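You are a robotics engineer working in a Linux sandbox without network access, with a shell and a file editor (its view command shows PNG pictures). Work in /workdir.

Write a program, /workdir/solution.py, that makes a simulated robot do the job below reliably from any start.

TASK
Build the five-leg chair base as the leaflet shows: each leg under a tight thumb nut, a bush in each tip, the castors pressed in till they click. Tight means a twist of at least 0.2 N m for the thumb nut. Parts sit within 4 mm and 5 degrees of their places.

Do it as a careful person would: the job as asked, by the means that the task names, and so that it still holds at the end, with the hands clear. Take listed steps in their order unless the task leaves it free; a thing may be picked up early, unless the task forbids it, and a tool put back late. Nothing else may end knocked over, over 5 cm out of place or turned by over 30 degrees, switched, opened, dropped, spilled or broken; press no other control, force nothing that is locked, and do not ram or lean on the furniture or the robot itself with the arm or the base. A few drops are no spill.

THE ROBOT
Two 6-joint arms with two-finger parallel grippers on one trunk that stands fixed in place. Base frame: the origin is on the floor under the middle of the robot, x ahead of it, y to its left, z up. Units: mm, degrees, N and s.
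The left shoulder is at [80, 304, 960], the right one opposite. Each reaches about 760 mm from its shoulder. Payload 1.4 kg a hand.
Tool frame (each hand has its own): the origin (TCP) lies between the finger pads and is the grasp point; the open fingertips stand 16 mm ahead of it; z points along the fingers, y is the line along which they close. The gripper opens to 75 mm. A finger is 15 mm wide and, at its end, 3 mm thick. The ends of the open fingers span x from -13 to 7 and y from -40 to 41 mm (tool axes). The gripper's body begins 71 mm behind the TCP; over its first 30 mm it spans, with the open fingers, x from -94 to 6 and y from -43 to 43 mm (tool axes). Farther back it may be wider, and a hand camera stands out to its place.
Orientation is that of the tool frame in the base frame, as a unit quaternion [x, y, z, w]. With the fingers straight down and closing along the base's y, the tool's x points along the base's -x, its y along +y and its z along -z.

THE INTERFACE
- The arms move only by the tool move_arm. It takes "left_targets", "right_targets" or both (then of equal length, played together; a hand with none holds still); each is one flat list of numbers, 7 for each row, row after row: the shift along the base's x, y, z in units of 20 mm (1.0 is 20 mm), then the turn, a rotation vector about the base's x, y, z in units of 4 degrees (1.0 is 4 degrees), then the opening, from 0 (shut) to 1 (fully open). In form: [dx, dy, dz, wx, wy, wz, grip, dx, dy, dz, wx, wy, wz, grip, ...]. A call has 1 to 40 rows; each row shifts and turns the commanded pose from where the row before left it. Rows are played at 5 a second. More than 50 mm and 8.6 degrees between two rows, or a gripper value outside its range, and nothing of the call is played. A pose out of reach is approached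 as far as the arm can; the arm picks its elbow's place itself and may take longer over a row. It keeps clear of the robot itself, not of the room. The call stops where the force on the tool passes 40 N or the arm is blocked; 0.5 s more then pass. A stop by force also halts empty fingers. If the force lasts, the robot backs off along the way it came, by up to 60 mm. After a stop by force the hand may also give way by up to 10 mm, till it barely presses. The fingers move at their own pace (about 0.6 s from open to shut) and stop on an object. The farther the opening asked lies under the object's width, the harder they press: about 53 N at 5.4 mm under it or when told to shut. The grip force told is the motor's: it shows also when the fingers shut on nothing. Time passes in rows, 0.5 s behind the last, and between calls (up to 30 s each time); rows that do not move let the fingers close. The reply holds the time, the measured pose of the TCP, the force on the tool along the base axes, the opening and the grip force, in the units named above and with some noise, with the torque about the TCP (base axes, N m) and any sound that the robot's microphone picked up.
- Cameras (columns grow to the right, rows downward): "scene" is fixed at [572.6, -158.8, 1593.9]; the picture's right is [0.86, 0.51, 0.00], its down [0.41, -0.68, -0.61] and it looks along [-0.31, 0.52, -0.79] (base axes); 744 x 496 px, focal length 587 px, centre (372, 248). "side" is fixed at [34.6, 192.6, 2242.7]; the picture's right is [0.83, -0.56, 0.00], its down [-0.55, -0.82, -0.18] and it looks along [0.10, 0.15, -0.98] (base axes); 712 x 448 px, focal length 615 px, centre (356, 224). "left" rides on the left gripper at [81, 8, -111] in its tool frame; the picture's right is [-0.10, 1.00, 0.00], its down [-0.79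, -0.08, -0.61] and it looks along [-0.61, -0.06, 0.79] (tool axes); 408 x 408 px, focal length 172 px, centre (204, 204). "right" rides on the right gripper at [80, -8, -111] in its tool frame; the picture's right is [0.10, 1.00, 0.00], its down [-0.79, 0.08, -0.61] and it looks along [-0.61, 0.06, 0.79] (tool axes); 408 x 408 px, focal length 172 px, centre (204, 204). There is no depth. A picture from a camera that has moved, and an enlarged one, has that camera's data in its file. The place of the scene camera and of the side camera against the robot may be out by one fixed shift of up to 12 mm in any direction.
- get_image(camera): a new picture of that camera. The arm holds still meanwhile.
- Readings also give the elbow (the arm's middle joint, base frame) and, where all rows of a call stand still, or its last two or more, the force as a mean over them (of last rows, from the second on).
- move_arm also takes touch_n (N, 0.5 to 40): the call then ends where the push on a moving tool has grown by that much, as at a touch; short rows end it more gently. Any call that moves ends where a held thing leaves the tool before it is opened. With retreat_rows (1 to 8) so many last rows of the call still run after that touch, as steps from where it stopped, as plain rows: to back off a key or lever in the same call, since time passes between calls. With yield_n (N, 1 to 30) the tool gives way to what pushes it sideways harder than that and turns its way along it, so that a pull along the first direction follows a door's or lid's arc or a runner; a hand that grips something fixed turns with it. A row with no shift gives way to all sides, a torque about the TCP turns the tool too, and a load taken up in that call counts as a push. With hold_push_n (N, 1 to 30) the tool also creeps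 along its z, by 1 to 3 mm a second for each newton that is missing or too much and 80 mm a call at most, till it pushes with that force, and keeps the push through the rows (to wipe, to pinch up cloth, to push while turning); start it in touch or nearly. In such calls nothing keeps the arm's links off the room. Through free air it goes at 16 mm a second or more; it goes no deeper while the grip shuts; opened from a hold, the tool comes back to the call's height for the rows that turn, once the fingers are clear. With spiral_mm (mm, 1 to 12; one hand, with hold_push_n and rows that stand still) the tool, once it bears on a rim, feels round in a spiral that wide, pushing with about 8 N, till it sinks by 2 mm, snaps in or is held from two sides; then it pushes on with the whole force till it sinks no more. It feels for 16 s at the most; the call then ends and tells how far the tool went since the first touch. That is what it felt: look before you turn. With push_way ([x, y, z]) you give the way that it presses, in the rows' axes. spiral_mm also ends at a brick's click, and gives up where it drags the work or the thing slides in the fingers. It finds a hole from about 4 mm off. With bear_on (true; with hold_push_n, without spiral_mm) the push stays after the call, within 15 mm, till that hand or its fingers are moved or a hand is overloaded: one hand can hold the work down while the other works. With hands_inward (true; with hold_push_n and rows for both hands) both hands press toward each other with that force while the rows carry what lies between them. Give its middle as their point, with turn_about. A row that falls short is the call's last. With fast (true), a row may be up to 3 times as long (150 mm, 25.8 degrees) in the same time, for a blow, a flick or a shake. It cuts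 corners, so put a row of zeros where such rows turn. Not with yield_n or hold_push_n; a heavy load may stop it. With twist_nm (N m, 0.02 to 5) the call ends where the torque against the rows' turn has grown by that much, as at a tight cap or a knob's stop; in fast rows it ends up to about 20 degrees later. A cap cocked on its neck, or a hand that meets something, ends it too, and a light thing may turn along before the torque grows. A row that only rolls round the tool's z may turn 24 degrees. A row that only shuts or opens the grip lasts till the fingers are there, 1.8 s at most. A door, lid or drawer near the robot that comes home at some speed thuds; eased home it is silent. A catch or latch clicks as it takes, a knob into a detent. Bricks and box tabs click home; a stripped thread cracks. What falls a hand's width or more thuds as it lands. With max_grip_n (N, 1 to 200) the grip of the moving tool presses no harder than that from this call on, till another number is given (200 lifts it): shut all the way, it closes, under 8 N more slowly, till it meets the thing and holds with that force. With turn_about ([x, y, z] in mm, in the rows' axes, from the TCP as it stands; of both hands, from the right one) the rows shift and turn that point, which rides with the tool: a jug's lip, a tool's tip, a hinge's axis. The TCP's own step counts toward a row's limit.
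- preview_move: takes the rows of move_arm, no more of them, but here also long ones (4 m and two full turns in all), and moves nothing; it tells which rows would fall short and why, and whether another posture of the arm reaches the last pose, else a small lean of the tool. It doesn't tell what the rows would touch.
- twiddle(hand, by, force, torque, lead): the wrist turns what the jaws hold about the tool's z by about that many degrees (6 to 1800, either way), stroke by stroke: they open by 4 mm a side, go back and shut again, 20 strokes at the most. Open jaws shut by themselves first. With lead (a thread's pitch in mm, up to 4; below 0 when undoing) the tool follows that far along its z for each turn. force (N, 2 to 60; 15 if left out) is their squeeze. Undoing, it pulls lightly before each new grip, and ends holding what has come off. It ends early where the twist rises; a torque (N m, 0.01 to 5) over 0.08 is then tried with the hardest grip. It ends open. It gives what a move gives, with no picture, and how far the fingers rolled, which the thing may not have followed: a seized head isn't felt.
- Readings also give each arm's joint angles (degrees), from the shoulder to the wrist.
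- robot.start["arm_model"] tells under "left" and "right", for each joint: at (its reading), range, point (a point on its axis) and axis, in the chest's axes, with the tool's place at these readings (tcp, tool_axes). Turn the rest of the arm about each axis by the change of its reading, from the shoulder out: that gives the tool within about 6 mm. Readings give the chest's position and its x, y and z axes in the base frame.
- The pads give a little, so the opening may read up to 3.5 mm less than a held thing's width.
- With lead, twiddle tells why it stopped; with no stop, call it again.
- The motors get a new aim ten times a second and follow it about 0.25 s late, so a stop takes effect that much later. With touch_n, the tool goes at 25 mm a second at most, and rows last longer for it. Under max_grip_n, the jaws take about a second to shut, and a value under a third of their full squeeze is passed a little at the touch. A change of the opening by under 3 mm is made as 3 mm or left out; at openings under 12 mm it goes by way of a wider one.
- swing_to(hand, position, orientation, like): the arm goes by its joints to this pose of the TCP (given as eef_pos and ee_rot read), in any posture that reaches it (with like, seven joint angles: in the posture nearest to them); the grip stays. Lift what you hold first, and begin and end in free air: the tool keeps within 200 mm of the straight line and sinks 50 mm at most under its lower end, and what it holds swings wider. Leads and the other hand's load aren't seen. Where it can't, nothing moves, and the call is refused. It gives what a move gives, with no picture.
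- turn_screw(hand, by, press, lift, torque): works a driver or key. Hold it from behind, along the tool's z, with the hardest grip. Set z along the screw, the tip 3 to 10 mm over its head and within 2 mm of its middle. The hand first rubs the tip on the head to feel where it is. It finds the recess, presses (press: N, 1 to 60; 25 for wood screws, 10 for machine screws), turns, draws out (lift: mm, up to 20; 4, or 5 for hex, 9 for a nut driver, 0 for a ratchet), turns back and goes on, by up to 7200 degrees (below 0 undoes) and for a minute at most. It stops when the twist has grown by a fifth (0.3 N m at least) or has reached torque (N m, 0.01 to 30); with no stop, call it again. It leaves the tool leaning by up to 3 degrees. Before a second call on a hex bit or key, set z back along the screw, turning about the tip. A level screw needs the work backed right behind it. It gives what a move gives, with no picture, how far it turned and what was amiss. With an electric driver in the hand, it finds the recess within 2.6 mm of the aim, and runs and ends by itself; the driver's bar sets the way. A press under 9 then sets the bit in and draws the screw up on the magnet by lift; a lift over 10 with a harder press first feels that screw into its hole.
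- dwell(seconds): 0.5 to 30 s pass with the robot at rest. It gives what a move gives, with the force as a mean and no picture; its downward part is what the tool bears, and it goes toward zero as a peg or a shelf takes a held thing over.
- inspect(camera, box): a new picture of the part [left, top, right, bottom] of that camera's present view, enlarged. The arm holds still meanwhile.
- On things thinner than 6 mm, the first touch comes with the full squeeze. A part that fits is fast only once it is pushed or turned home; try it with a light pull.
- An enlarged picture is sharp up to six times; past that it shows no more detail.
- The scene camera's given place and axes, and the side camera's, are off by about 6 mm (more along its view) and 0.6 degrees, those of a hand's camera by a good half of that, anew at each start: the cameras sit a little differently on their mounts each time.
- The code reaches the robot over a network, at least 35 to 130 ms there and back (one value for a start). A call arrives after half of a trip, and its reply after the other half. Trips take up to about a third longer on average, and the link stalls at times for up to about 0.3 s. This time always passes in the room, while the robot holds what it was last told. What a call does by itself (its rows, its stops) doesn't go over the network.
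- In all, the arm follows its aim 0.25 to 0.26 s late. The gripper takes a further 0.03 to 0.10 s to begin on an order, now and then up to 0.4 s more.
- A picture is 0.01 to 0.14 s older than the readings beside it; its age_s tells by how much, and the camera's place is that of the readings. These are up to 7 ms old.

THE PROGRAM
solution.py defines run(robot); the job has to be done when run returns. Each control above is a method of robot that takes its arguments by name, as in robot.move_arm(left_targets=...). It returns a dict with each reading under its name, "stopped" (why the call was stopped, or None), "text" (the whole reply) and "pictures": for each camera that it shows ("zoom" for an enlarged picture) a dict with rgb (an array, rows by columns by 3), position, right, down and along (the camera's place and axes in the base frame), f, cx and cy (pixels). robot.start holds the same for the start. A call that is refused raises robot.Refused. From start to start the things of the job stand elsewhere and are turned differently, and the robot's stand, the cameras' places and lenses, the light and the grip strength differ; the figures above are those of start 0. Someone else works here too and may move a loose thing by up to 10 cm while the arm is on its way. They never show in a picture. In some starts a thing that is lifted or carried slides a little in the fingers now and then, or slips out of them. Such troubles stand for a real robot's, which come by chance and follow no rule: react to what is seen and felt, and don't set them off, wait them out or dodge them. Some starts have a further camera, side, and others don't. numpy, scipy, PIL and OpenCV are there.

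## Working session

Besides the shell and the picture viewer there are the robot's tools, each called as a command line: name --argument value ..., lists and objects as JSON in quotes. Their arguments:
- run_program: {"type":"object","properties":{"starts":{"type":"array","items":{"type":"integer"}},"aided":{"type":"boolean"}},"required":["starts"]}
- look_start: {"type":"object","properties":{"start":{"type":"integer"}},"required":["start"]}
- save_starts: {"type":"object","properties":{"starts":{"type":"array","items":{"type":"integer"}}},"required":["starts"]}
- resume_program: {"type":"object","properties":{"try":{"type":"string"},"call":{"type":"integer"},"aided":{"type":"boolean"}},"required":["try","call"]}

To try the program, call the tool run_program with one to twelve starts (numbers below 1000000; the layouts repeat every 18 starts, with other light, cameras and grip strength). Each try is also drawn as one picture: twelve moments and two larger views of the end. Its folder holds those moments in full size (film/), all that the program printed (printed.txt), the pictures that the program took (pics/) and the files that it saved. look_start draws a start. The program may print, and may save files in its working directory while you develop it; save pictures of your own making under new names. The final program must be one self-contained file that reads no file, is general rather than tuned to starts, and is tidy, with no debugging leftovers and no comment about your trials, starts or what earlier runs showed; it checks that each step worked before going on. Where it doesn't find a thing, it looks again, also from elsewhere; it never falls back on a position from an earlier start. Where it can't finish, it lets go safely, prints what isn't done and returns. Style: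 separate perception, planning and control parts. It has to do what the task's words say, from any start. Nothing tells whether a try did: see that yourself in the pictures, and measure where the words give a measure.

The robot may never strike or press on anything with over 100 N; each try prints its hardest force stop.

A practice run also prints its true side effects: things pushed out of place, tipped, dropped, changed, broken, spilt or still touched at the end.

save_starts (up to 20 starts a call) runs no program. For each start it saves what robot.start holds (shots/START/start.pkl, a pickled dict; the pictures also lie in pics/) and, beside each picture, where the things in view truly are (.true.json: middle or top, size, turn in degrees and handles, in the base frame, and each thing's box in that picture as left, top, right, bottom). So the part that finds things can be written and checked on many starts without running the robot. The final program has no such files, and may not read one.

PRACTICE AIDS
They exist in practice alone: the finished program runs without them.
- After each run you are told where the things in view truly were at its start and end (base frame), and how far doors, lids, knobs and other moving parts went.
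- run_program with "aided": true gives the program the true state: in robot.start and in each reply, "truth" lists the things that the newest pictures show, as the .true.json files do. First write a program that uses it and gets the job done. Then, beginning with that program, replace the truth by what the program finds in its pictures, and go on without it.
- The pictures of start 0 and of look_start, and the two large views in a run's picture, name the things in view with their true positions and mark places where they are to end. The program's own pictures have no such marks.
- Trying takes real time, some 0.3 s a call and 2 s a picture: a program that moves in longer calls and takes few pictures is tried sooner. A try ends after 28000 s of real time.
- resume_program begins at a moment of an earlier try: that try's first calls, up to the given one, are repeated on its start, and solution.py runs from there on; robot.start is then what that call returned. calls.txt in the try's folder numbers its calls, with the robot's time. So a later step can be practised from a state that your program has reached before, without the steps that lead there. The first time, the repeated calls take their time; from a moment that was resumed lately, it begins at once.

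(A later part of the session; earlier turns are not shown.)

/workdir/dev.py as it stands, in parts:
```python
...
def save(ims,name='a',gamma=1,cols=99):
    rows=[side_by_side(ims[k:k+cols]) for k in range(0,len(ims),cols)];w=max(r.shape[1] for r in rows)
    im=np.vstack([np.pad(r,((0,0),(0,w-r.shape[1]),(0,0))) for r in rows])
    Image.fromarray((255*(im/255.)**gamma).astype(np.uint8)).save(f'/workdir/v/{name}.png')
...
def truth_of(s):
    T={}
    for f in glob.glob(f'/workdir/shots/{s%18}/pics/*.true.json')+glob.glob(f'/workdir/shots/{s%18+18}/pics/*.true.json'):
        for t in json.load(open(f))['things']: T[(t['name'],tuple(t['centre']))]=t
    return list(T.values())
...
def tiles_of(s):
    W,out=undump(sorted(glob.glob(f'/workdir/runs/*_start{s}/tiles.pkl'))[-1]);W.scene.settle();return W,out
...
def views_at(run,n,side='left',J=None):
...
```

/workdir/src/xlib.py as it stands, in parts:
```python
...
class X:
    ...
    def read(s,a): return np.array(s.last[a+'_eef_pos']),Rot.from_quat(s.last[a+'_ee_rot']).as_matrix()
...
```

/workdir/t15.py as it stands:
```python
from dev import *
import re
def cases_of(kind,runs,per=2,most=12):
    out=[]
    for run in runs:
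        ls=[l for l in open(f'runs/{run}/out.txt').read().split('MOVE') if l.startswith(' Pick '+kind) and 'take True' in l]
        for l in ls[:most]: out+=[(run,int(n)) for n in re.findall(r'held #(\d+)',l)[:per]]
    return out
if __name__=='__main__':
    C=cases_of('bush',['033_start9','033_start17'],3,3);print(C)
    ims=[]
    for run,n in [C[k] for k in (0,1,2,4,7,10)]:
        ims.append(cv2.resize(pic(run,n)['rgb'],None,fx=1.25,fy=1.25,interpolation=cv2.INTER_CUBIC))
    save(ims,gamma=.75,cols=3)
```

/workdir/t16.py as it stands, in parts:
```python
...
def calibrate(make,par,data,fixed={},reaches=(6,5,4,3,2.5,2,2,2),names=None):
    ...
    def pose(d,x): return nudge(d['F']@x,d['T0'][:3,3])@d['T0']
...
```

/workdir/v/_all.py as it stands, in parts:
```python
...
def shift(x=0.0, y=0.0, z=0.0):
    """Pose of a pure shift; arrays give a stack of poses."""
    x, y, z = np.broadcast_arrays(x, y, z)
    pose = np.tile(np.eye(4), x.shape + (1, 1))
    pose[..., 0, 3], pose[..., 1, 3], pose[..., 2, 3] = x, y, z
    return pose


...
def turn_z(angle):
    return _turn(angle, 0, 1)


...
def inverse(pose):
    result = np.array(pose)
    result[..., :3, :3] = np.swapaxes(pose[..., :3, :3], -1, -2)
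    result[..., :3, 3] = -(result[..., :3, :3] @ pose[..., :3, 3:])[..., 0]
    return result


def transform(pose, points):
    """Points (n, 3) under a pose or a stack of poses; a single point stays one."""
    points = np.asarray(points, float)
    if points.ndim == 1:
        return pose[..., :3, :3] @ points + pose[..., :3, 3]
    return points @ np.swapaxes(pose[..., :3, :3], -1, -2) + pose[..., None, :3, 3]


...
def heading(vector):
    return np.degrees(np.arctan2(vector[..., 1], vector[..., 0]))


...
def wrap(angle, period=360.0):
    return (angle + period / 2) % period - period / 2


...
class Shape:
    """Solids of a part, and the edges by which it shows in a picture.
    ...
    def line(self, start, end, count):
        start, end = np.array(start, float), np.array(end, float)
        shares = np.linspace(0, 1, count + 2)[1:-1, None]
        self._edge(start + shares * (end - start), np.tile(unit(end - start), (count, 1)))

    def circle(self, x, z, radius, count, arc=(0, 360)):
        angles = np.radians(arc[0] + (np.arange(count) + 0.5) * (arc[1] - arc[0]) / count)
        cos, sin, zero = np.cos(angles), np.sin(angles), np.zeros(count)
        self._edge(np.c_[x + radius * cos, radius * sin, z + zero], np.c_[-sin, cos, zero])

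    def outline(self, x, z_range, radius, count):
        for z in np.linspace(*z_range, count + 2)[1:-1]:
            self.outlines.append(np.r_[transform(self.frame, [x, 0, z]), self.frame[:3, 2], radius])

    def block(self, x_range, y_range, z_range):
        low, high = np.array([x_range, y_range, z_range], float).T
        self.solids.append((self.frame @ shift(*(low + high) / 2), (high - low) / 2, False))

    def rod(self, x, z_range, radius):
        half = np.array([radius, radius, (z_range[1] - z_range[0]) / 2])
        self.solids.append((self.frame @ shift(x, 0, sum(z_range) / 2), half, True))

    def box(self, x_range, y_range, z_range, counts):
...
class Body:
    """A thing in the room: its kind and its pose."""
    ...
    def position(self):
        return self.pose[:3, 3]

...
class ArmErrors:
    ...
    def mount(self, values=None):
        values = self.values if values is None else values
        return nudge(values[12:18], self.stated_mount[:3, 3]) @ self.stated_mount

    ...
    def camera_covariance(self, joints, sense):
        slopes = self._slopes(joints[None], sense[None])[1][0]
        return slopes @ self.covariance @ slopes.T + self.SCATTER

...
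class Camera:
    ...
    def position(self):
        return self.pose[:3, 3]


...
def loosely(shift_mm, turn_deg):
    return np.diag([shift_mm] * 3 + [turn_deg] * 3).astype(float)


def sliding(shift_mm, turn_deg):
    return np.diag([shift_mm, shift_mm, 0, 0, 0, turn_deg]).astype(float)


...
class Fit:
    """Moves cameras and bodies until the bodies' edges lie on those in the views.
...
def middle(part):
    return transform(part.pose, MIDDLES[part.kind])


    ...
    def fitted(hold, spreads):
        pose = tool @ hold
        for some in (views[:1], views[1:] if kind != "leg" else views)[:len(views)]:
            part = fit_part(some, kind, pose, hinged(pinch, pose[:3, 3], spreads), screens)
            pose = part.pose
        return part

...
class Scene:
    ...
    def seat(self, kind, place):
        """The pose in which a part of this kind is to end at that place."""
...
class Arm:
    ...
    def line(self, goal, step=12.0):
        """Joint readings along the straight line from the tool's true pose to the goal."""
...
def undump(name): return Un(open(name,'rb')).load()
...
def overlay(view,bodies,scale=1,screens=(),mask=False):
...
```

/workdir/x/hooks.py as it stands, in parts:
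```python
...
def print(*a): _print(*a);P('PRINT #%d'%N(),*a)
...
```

View /workdir/v/a.png

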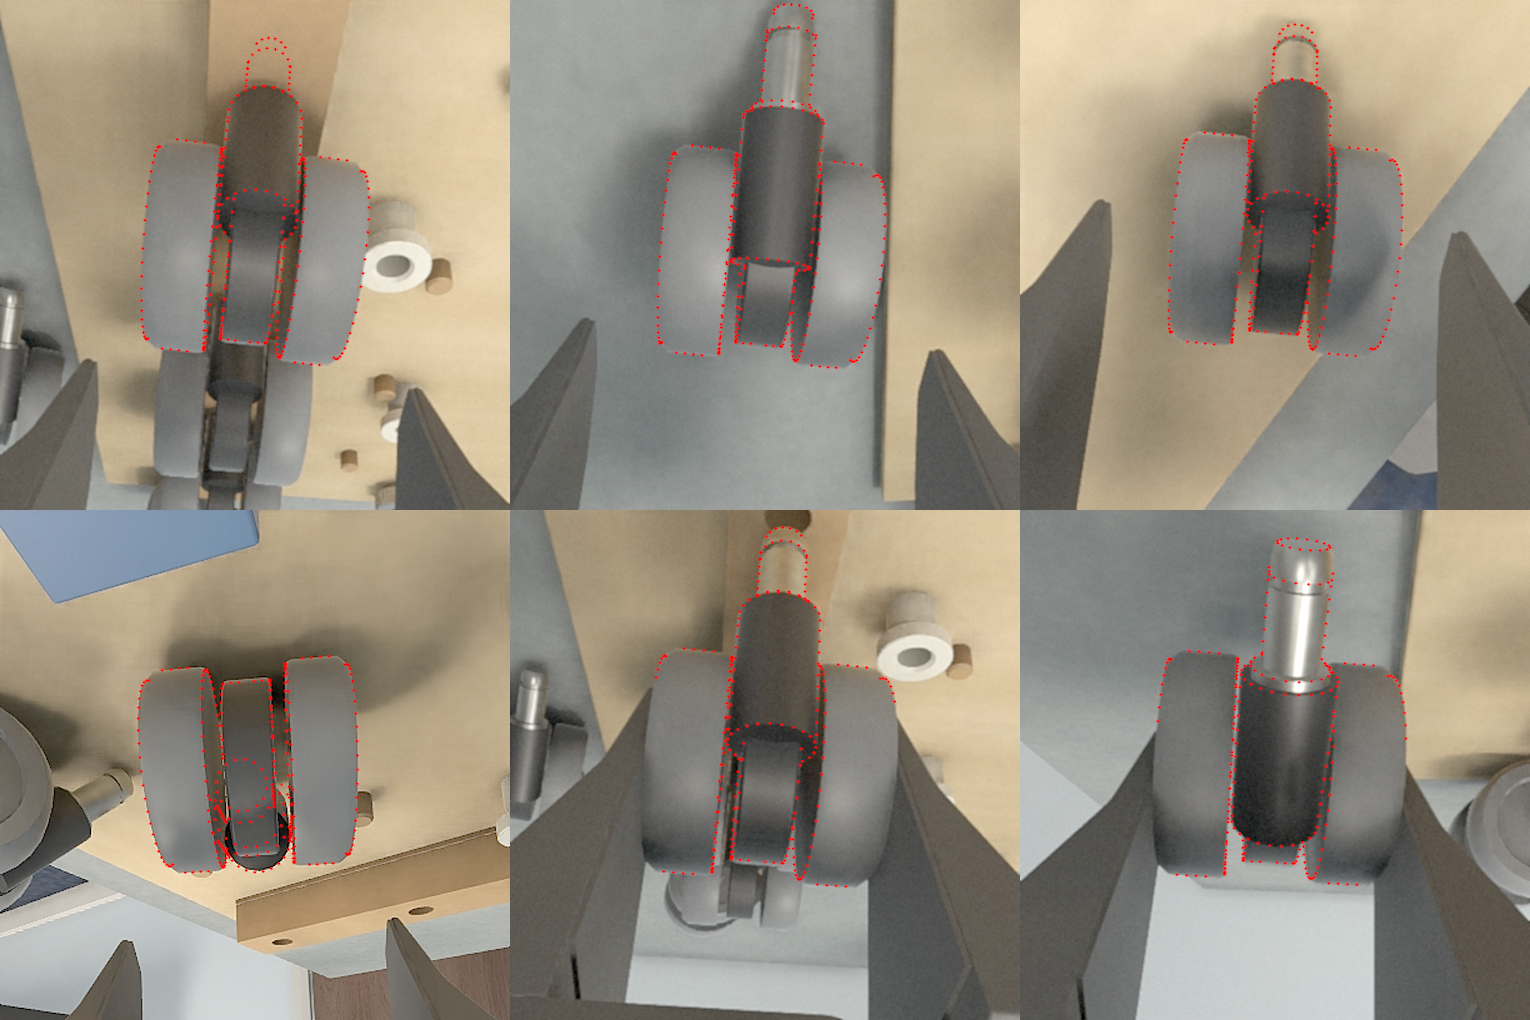

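```bash
cd /workdir; python - <<'E'
from dev import *
out=set()
for s in range(18):
  for t in truth_of(s):
    if t['name']=='braked castor': out.add((t['tilt'],t['centre'][2],tuple(t['foot_top_z'])))
print(sorted(out))
out=set()
for s in range(18):
  for t in truth_of(s):
    if t['name'] in('thumb nut','castor bush','base leg'): out.add((t['name'][-3:],t['tilt'],t['centre'][2]))
print(sorted(out))
E
cat > t20.py <<'E'
from t16 import *
from dev import _logs
def hub(p):
    wo,wi,wt,w1,w0,fl,sr,sR,st,stc,sz,rr,rt,ri,jw,jt,jb,pw,p0,p1,pt,br,bz=p;s=Shape()
    for k in range(5):
        s.frame=turn_z(72*k)
        s.block((30,200),(-jw,jw),(jb,jt));s.box((p0,p1),(-pw,pw),(jt,pt),(5,6,2))
        s.block((30,w1),(-wo,wo),(jt,fl))
        for z in(jt,fl): s.line([w1,-wo,z],[w1,wo,z],8)
        for e in(-1,1):
            s.block((w0,w1),sorted((wi*e,wo*e)),(fl,wt))
            for z in(jb,jt): s.line([50,jw*e,z],[200,jw*e,z],16)
            s.line([45,wo*e,jt],[w1,wo*e,jt],8)
            for y in(wo,wi): s.line([w0,y*e,wt],[w1,y*e,wt],10)
            s.line([w0,wi*e,fl],[w1,wi*e,fl],8)
            s.line([w1,wo*e,jt],[w1,wo*e,wt],4);s.line([w1,wi*e,fl],[w1,wi*e,wt],3);s.line([w1,wi*e,wt],[w1,wo*e,wt],2)
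        s.rod(sR,(fl,sz),sr);s.outline(sR,(fl,sz),sr,10);s.circle(sR,st,stc,10);s.circle(sR,sz,sr,10);s.circle(sR,fl,sr,8)
        s.circle(0,bz,br,4,(22,50))
    s.frame=np.eye(4)
    s.rod(0,(0,jt),56);s.rod(0,(jt,bz),br);s.rod(0,(fl,rt),rr);s.circle(0,rt,rr,48);s.circle(0,rt,ri,48)
    return s
names='wo wi wt w1 w0 fl sr sR st stc sz rr rt ri jw jt jb pw p0 p1 pt br bz'
D=[]
for run in['033_start9','033_start17','033_start2','033_start16','033_start4']:
    ls=[l for l in open(f'runs/{run}/out.txt').read().split('MOVE') if l.startswith(' Pick leg') and 'verify' in l][:2]
    for j,l in enumerate(ls):
        n=int(re.findall(r'held #(\d+)',l)[1]);J,arm,V=views_at(run,n);S=J.scene
        p=int(re.findall(r'dest (\d)',l)[0]);leg=Body('leg',shift(z=50)@S.seat('leg',p));Fit(V,[leg],{leg:loosely(6,3)})
        sc=list(S.fitted.values())+[leg]
        Fit(V[:1],[S.board,S.hub],{V[0].camera:np.linalg.cholesky(arm.errors.camera_covariance(arm.joints,arm.sense)),S.hub:sliding(2,1)},screens=sc+[S.mount])
        D.append(dict(tag=(run,n),V=V,T=S.hub.pose,F=np.diag([3,3,.7,.2,.2,1.]),S=sc,p=p))
p0=[16.6,13.6,37.7,87.7,34,26,3.9,58,60,2.9,59,29.6,47.4,25,21.8,15,4,18.8,172.2,197.8,25.5,46,26]
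p=calibrate(hub,p0,D,fixed={8:60},names=names,reaches=(4,3,2.5,2,2,2))
for d in D: print(d['tag'],d['F']@d['x'])
def ov(d,k):
    return overlay(d['V'][k],[Body('nut',d['T'],hub(p))],1.25,d['S'])
save([ov(D[0],1),ov(D[3],1),ov(D[5],1),ov(D[0],0),ov(D[3],0),ov(D[6],1)],gamma=.7,cols=3)
E
time OMP_NUM_THREADS=1 python t20.py
```

```text
[(1, 788.0, (752.0, 824.0)), (3, 788.0, (751.0, 825.0)), (8, 783.0, (744.0, 821.0)), (8, 783.0, (745.0, 821.0)), (44, 760.0, (718.0, 803.0)), (47, 758.0, (717.0, 799.0)), (52, 765.0, (725.0, 806.0)), (66, 762.0, (727.0, 796.0)), (76, 770.0, (738.0, 802.0)), (85, 772.0, (745.0, 800.0)), (90, 762.0, (740.0, 785.0)), (90, 773.0, (764.0, 782.0)), (95, 777.0, (764.0, 790.0)), (103, 773.0, (756.0, 790.0)), (114, 768.0, (734.0, 803.0))]
[('leg', 0, 760.0), ('nut', 0, 757.0), ('ush', 0, 751.0), ('ush', 0, 760.0), ('ush', 77, 750.0)]
wo 16.62 wi 13.12 wt 37.98 w1 87.50 w0 34.00 fl 26.11 sr 3.87 sR 58.12 st 60.00 stc 2.97 sz 58.25 rr 29.53 rt 47.39 ri 25.19 jw 21.87 jt 14.92 jb 4.32 pw 18.72 p0 172.53 p1 197.66 pt 25.47 br 46.02 bz 25.62 cost 156
('033_start9', 259) [ 0.   -0.16  0.26 -0.01 -0.23 -0.04]
('033_start9', 291) [ 0.08 -0.05 -0.23 -0.    0.04 -0.  ]
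('033_start17', 208) [ 0.17  0.12 -0.   -0.03 -0.23 -0.06]
('033_start17', 471) [-0.02 -0.07 -0.1   0.05 -0.01 -0.  ]
('033_start2', 138) [-0.12 -0.19 -0.04  0.03  0.03 -0.04]
('033_start2', 305) [ 0.06 -0.11 -0.17 -0.12 -0.01 -0.  ]
('033_start16', 140) [-0.18 -0.32 -0.61 -0.12 -0.1   0.06]
('033_start4', 283) [-0.11 -0.02 -0.13 -0.01  0.09 -0.03]
('033_start4', 324) [-3.16  2.05  0.53 -0.4  11.5   0.8 ]
real	0m16.442s
user	0m15.324s
sys	0m0.360s
```

View /workdir/v/a.png

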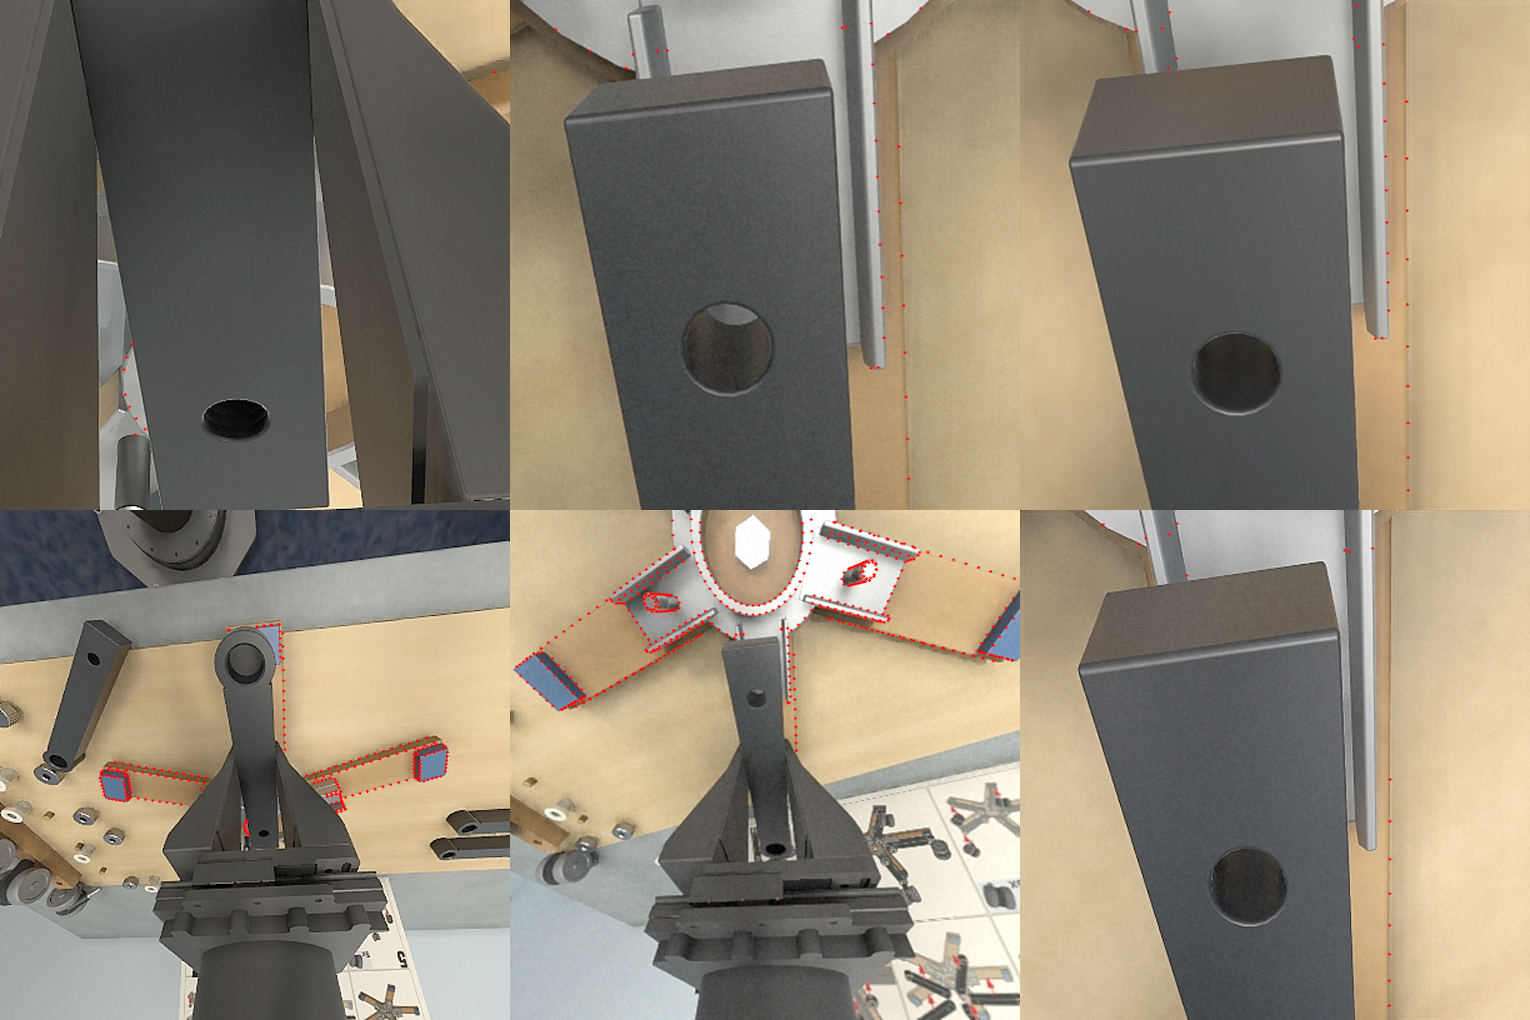

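```bash
cd /workdir; for k in leg nut bush; do echo $k; grep -h "verify.* $k " runs/033*/out.txt | head -400 | sed 's/\[[^]]*\]//g' | cut -d' ' -f6- | awk '!s[$0]++' | head -9 | tr '\n' ';'; echo; done; cat t10.py; cat t7.py | head -50; python - <<'E'
from dev import *
for s in range(18):
    try: W,_=tiles_of(s)
    except Exception as e: print(s,'none');continue
    S=W.scene;print(s,'board',S.board.position.round(),'%.0f'%heading(S.board.pose[:3,0]),'hub',S.hub.position.round(),'%.0f'%wrap(heading(S.hub.pose[:3,0]),72),'on board',transform(inverse(S.board.pose),S.hub.position)[:2].round(),'leaflet',transform(inverse(S.board.pose),S.leaflet.position)[:2].round())
E
```

```text
leg
1 cam hub 0.91 leg 0.68 legyaw 0.04;3 cam hub 0.98 leg 0.95 legyaw 0.33;2 cam hub 0.93 leg 0.87 legyaw -0.34;4 cam hub 0.94 leg 0.95 legyaw -0.56;4 cam hub 0.91 leg 0.88 nut 0.94 legyaw -0.73;2 cam hub 0.95 leg 0.89 nut 0.84 legyaw -0.25;2 cam hub 0.84 leg 0.60 bush 0.96 legyaw -1.83;3 cam hub 0.93 leg 0.90 legyaw -0.14;0 cam hub 0.95 leg 0.94 legyaw 0.22;
nut
4 cam hub 0.91 leg 0.88 nut 0.94 legyaw -0.73;2 cam hub 0.95 leg 0.89 nut 0.84 legyaw -0.25;2 cam hub 0.97 leg 0.81 nut 0.96 legyaw 0.02;4 cam hub 0.93 leg 0.82 nut 0.91 legyaw -0.10;
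bush
2 cam hub 0.84 leg 0.60 bush 0.96 legyaw -1.83;2 cam hub 0.88 leg 0.73 bush 0.95 legyaw 0.08;4 cam hub 1.00 leg 1.00 bush 0.97 legyaw -0.29;
from dev import *
import time
def gd(arm,T):
    q=arm.errors.joints_for(T);return '%s t%.0f J5%+.0f J6%+.0f el%.0f'%(arm.side[0],angle_between(T[:3,2],-UP),q[4]-90,q[5],q[2])
for s in map(int,sys.argv[1:]):
    W=undump(f'v/world{s}.pkl');S=W.scene;S.settle();arms=list(W.arms.values());t=time.time()
    S.loose=[p for k in ORDER for p in S.supply(k)]
    m=hub_goal(S);print('==',s,end=' ')
    if m is not None: print(gd(arms[0],hub_grasp(S,arms[0])),end=' ');S.carry(shift(*m))
    for kind in ORDER:
        for n in range(22):
            if not S.open_places(kind): break
            if not S.supply(kind):
                for pl_ in S.open_places(kind): S.fitted[kind,pl_]=Body(kind,S.seat(kind,pl_));print('fake',kind,end=' ')
                break
            p=choose_move(S,arms,kind,[])
            if not p:
                print('\n  STUCK',[(kind,middle(q).round()) for q in S.supply(kind)]);S.loose=[q for q in S.loose if q.kind!=kind];continue
            a=p.arm
            if isinstance(p,Drag):
                w=p.tools[-1,:3,3]-p.tools[0,:3,3];print('\n  DRAG',p.part.kind,middle(p.part)[:2].round(),w[:2].round(),gd(a,p.tools[0]),end=' ');p.part.pose=shift(*w)@p.part.pose;continue
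            txt='\n  %s%s %s c%.0f %s'%('ASIDE ' if not p.planner.places else '',p.part.kind,middle(p.part)[:2].round(),p.cost,gd(a,p.tools[0]))
            a.hold=p.hold;a.width=p.width;S.loose.remove(p.part);p.planner.relief=S.relief()
            place,pose=p.planner.destination(a);p.part.pose=pose
            if os.environ.get('V') or not p.planner.places or p.cost>45: print(txt,'->',place if place is not None else (middle(p.part)[:2].round().tolist(),round(angle_between(pose[:3,2],UP))),gd(a,pose@inverse(p.hold)),end=' ')
            if place is None: S.loose.append(p.part)
            else: S.fitted[p.part.kind,place]=p.part
        print(kind,n,end='; ')
    print(' %.0fs'%(time.time()-t),flush=True)
from dev import *
import dev,time
KN={'base leg':'leg','thumb nut':'nut','castor bush':'bush','braked castor':'castor'}
def describe(p): return '%s %s t%.0f'%(p.kind,middle(p).round(),angle_between(p.pose[:3,2],UP))
_id=dev.identify;V_=os.environ.get('V')
def bg(views,place,floor,screens,*a):
    if a: return _id(views,place,floor,screens,*a)
    p=_id(views,place,floor,screens,*a);bg.n+=1
    fr=sys._getframe(1).f_locals;sg=fr['signs'][fr['best']]
    if V_: print('%d,%d:%.2f%s'%(*place[:2],sg,' %s%d'%(p.kind.upper(),p.merit) if p else ''),end='; ')
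    return p
dev.identify=bg
ims=[]
for s in map(int,sys.argv[2:]):
    W,T=tiles_of(s);S=W.scene;S.loose=[];t=time.time();bg.n=0
    VV=[mkview(d) for c,V in T for d in V if not(os.environ.get('NOSIDE') and d['pose'][2,3]>1800)]
    for c,V in T: find_parts(VV,S,c,TILE/2)
    print(s,'%.0fs'%(time.time()-t),bg.n,'tries; missing',[S.missing(k) for k in ORDER],'weakest',['%s %.0f/%.2f'%(describe(p),p.merit,p.support) for p in sorted(S.loose,key=lambda p:p.merit)[:2-sum(min(S.missing(k),0) for k in ORDER)]],flush=True)
    S.surveyed=True;dump(f'v/world{s}.pkl',W)
    X,Y=np.meshgrid(np.arange(360,-260,-1.),np.arange(470,-600,-1.),indexing='ij');G=transform(S.board.pose,np.dstack([X,Y,0*X+8]));im=np.zeros(X.shape+(3,),np.uint8);best=np.full(X.shape,1e9)
    for c,V in T:
        v=mkview(max(V,key=lambda d:d['pose'][2,3]));u=v.project(G);d=np.where((u>0).all(-1)&(u<v.size).all(-1),length(G-c),1e9);m=d<best;best[m]=d[m];im[m]=v.sample(overlay(v,S.loose),u)[m]
    cv2.putText(im,str(s),(5,25),0,1,(255,0,0),2);ims.append(im)
save(ims,sys.argv[1],cols=2)
0 board [259. 516. 741.] 45 hub [267. 526. 741.] 9 on board [13.  2.] leaflet [245.  -5.]
1 none
2 board [489. 220. 746.] -0 hub [502. 220. 746.] 36 on board [13. -0.] leaflet [238.  -2.]
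3 board [488. 182. 739.] 0 hub [501. 182. 739.] 36 on board [13. -0.] leaflet [245. -21.]
4 none
5 none
6 board [499. 250. 750.] -0 hub [511. 250. 750.] 36 on board [12.  0.] leaflet [241.  14.]
7 board [485. 243. 747.] -0 hub [498. 243. 747.] 36 on board [13.  0.] leaflet [235.  25.]
8 board [498. 206. 742.] 0 hub [511. 205. 742.] -36 on board [13. -0.] leaflet [240. -47.]
9 none
10 board [498. 243. 736.] 1 hub [511. 243. 736.] -36 on board [13.  0.] leaflet [240.  39.]
11 none
12 none
13 board [492. 213. 748.] -0 hub [505. 213. 748.] 36 on board [13.  0.] leaflet [234.  19.]
14 board [479. 201. 749.] 0 hub [492. 201. 749.] -36 on board [13. -0.] leaflet [242.  -3.]
15 none
16 board [546. 161. 749.] 0 hub [558. 161. 749.] -36 on board [13.  0.] leaflet [241. -22.]
17 board [441. 250. 742.] 0 hub [392. 264. 742.] -15 on board [-49.  14.] leaflet [237.  38.]
```

```bash
cd /workdir; grep -h "^hub" runs/033*/out.txt | cut -c1-420; python - <<'E'
from dev import *
for s in (0,16):
    W=undump(f'v/world{s}.pkl');S=W.scene;print(s,S.mount.position.round(),[(p.kind[0],*transform(inverse(S.board.pose),middle(p))[:2].round().astype(int).tolist()) for p in S.loose],[round(heading((inverse(S.board.pose)@p.pose)[:3,0])) for p in S.loose if p.kind=='leg'])
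E
ls v/world*
```

```text
hub [39.7 43.3 0.0] [38.1 43.1 0.0 0.0 0.0 2.5] 1,2/242,804 13,-0/244,804 17,-0/246,804 13,-11/263,805 11,-10/284,805 2,-2/282,804
hub [-105.2 29.3 -0.0] [-100.1 32.6 0.0 0.0 0.0 -2.2] 8,-1/550,800 18,-2/548,800 19,-2/548,800 22,-6/547,800 20,-6/533,801 19,-4/516,801 17,-6/498,801 15,-6/480,801 17,-6/463,800 18,-5/446,800 4,0/449,800
hub [32.5 14.3 0.0] [34.7 14.8 0.0 0.0 0.0 -0.8] 1,0/387,801 16,-0/389,801 19,-1/391,802 13,-9/406,802 13,-11/426,803 2,-3/423,801
hub [-40.4 7.3 -0.0] [-42.7 8.7 0.0 0.0 0.0 1.6] 0,-1/500,804 15,-5/497,804 13,-7/497,804 17,-8/496,804 12,-9/484,805 14,-9/470,805 14,-8/454,804 2,-2/457,804
hub [-56.9 10.9 -0.0] [-52.7 14.4 0.0 0.0 0.0 -4.0] 2,-0/502,808 14,-5/500,809 15,-8/499,809 15,-10/490,809 15,-9/476,809 13,-8/461,809 13,-9/445,808 2,-2/448,808
hub [-26.7 6.5 -0.0] [-27.5 6.6 0.0 0.0 0.0 0.1] 3,0/499,806 16,-5/497,806 17,-7/495,806 14,-9/484,807 16,-8/469,806 3,-2/472,806
0 [ 36. -15.  -5.] [('b', 190, -255), ('b', 54, -259), ('n', -13, -250), ('n', -90, -250), ('n', -165, -250), ('c', 82, -380), ('n', 217, -305), ('c', 196, -409), ('n', 121, -338), ('c', -70, -380), ('c', 6, -380), ('b', -165, -310), ('c', -226, -407), ('b', 14, -307), ('b', -46, -329), ('l', 111, 345), ('l', 47, 345), ('l', -66, 380), ('l', -15, 346), ('l', -144, 345)] [-90, -90, -85, -90, -90]
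16 [-3. 15. -2.] [('n', 185, -279), ('b', 154, -233), ('b', 113, -279), ('n', -103, -229), ('n', -165, -249), ('n', 37, -259), ('n', -23, -244), ('b', -111, -292), ('c', 83, -380), ('c', 231, -421), ('c', -69, -380), ('c', 7, -380), ('b', -165, -310), ('c', -52, -509), ('b', -10, -336), ('l', 111, 344), ('l', 47, 344), ('l', -17, 345), ('l', -72, 324), ('l', -145, 344)] [-90, -90, -90, 96, -90]
v/world0.pkl
v/world1.pkl
v/world10.pkl
v/world12.pkl
v/world13.pkl
v/world14.pkl
v/world16.pkl
v/world17.pkl
v/world18.pkl
v/world19.pkl
v/world2.pkl
v/world20.pkl
v/world21.pkl
v/world22.pkl
v/world23.pkl
v/world24.pkl
v/world25.pkl
v/world26.pkl
v/world27.pkl
v/world28.pkl
v/world29.pkl
v/world3.pkl
v/world30.pkl
v/world31.pkl
v/world32.pkl
v/world33.pkl
v/world34.pkl
v/world35.pkl
v/world6.pkl
v/world7.pkl
v/world8.pkl
```

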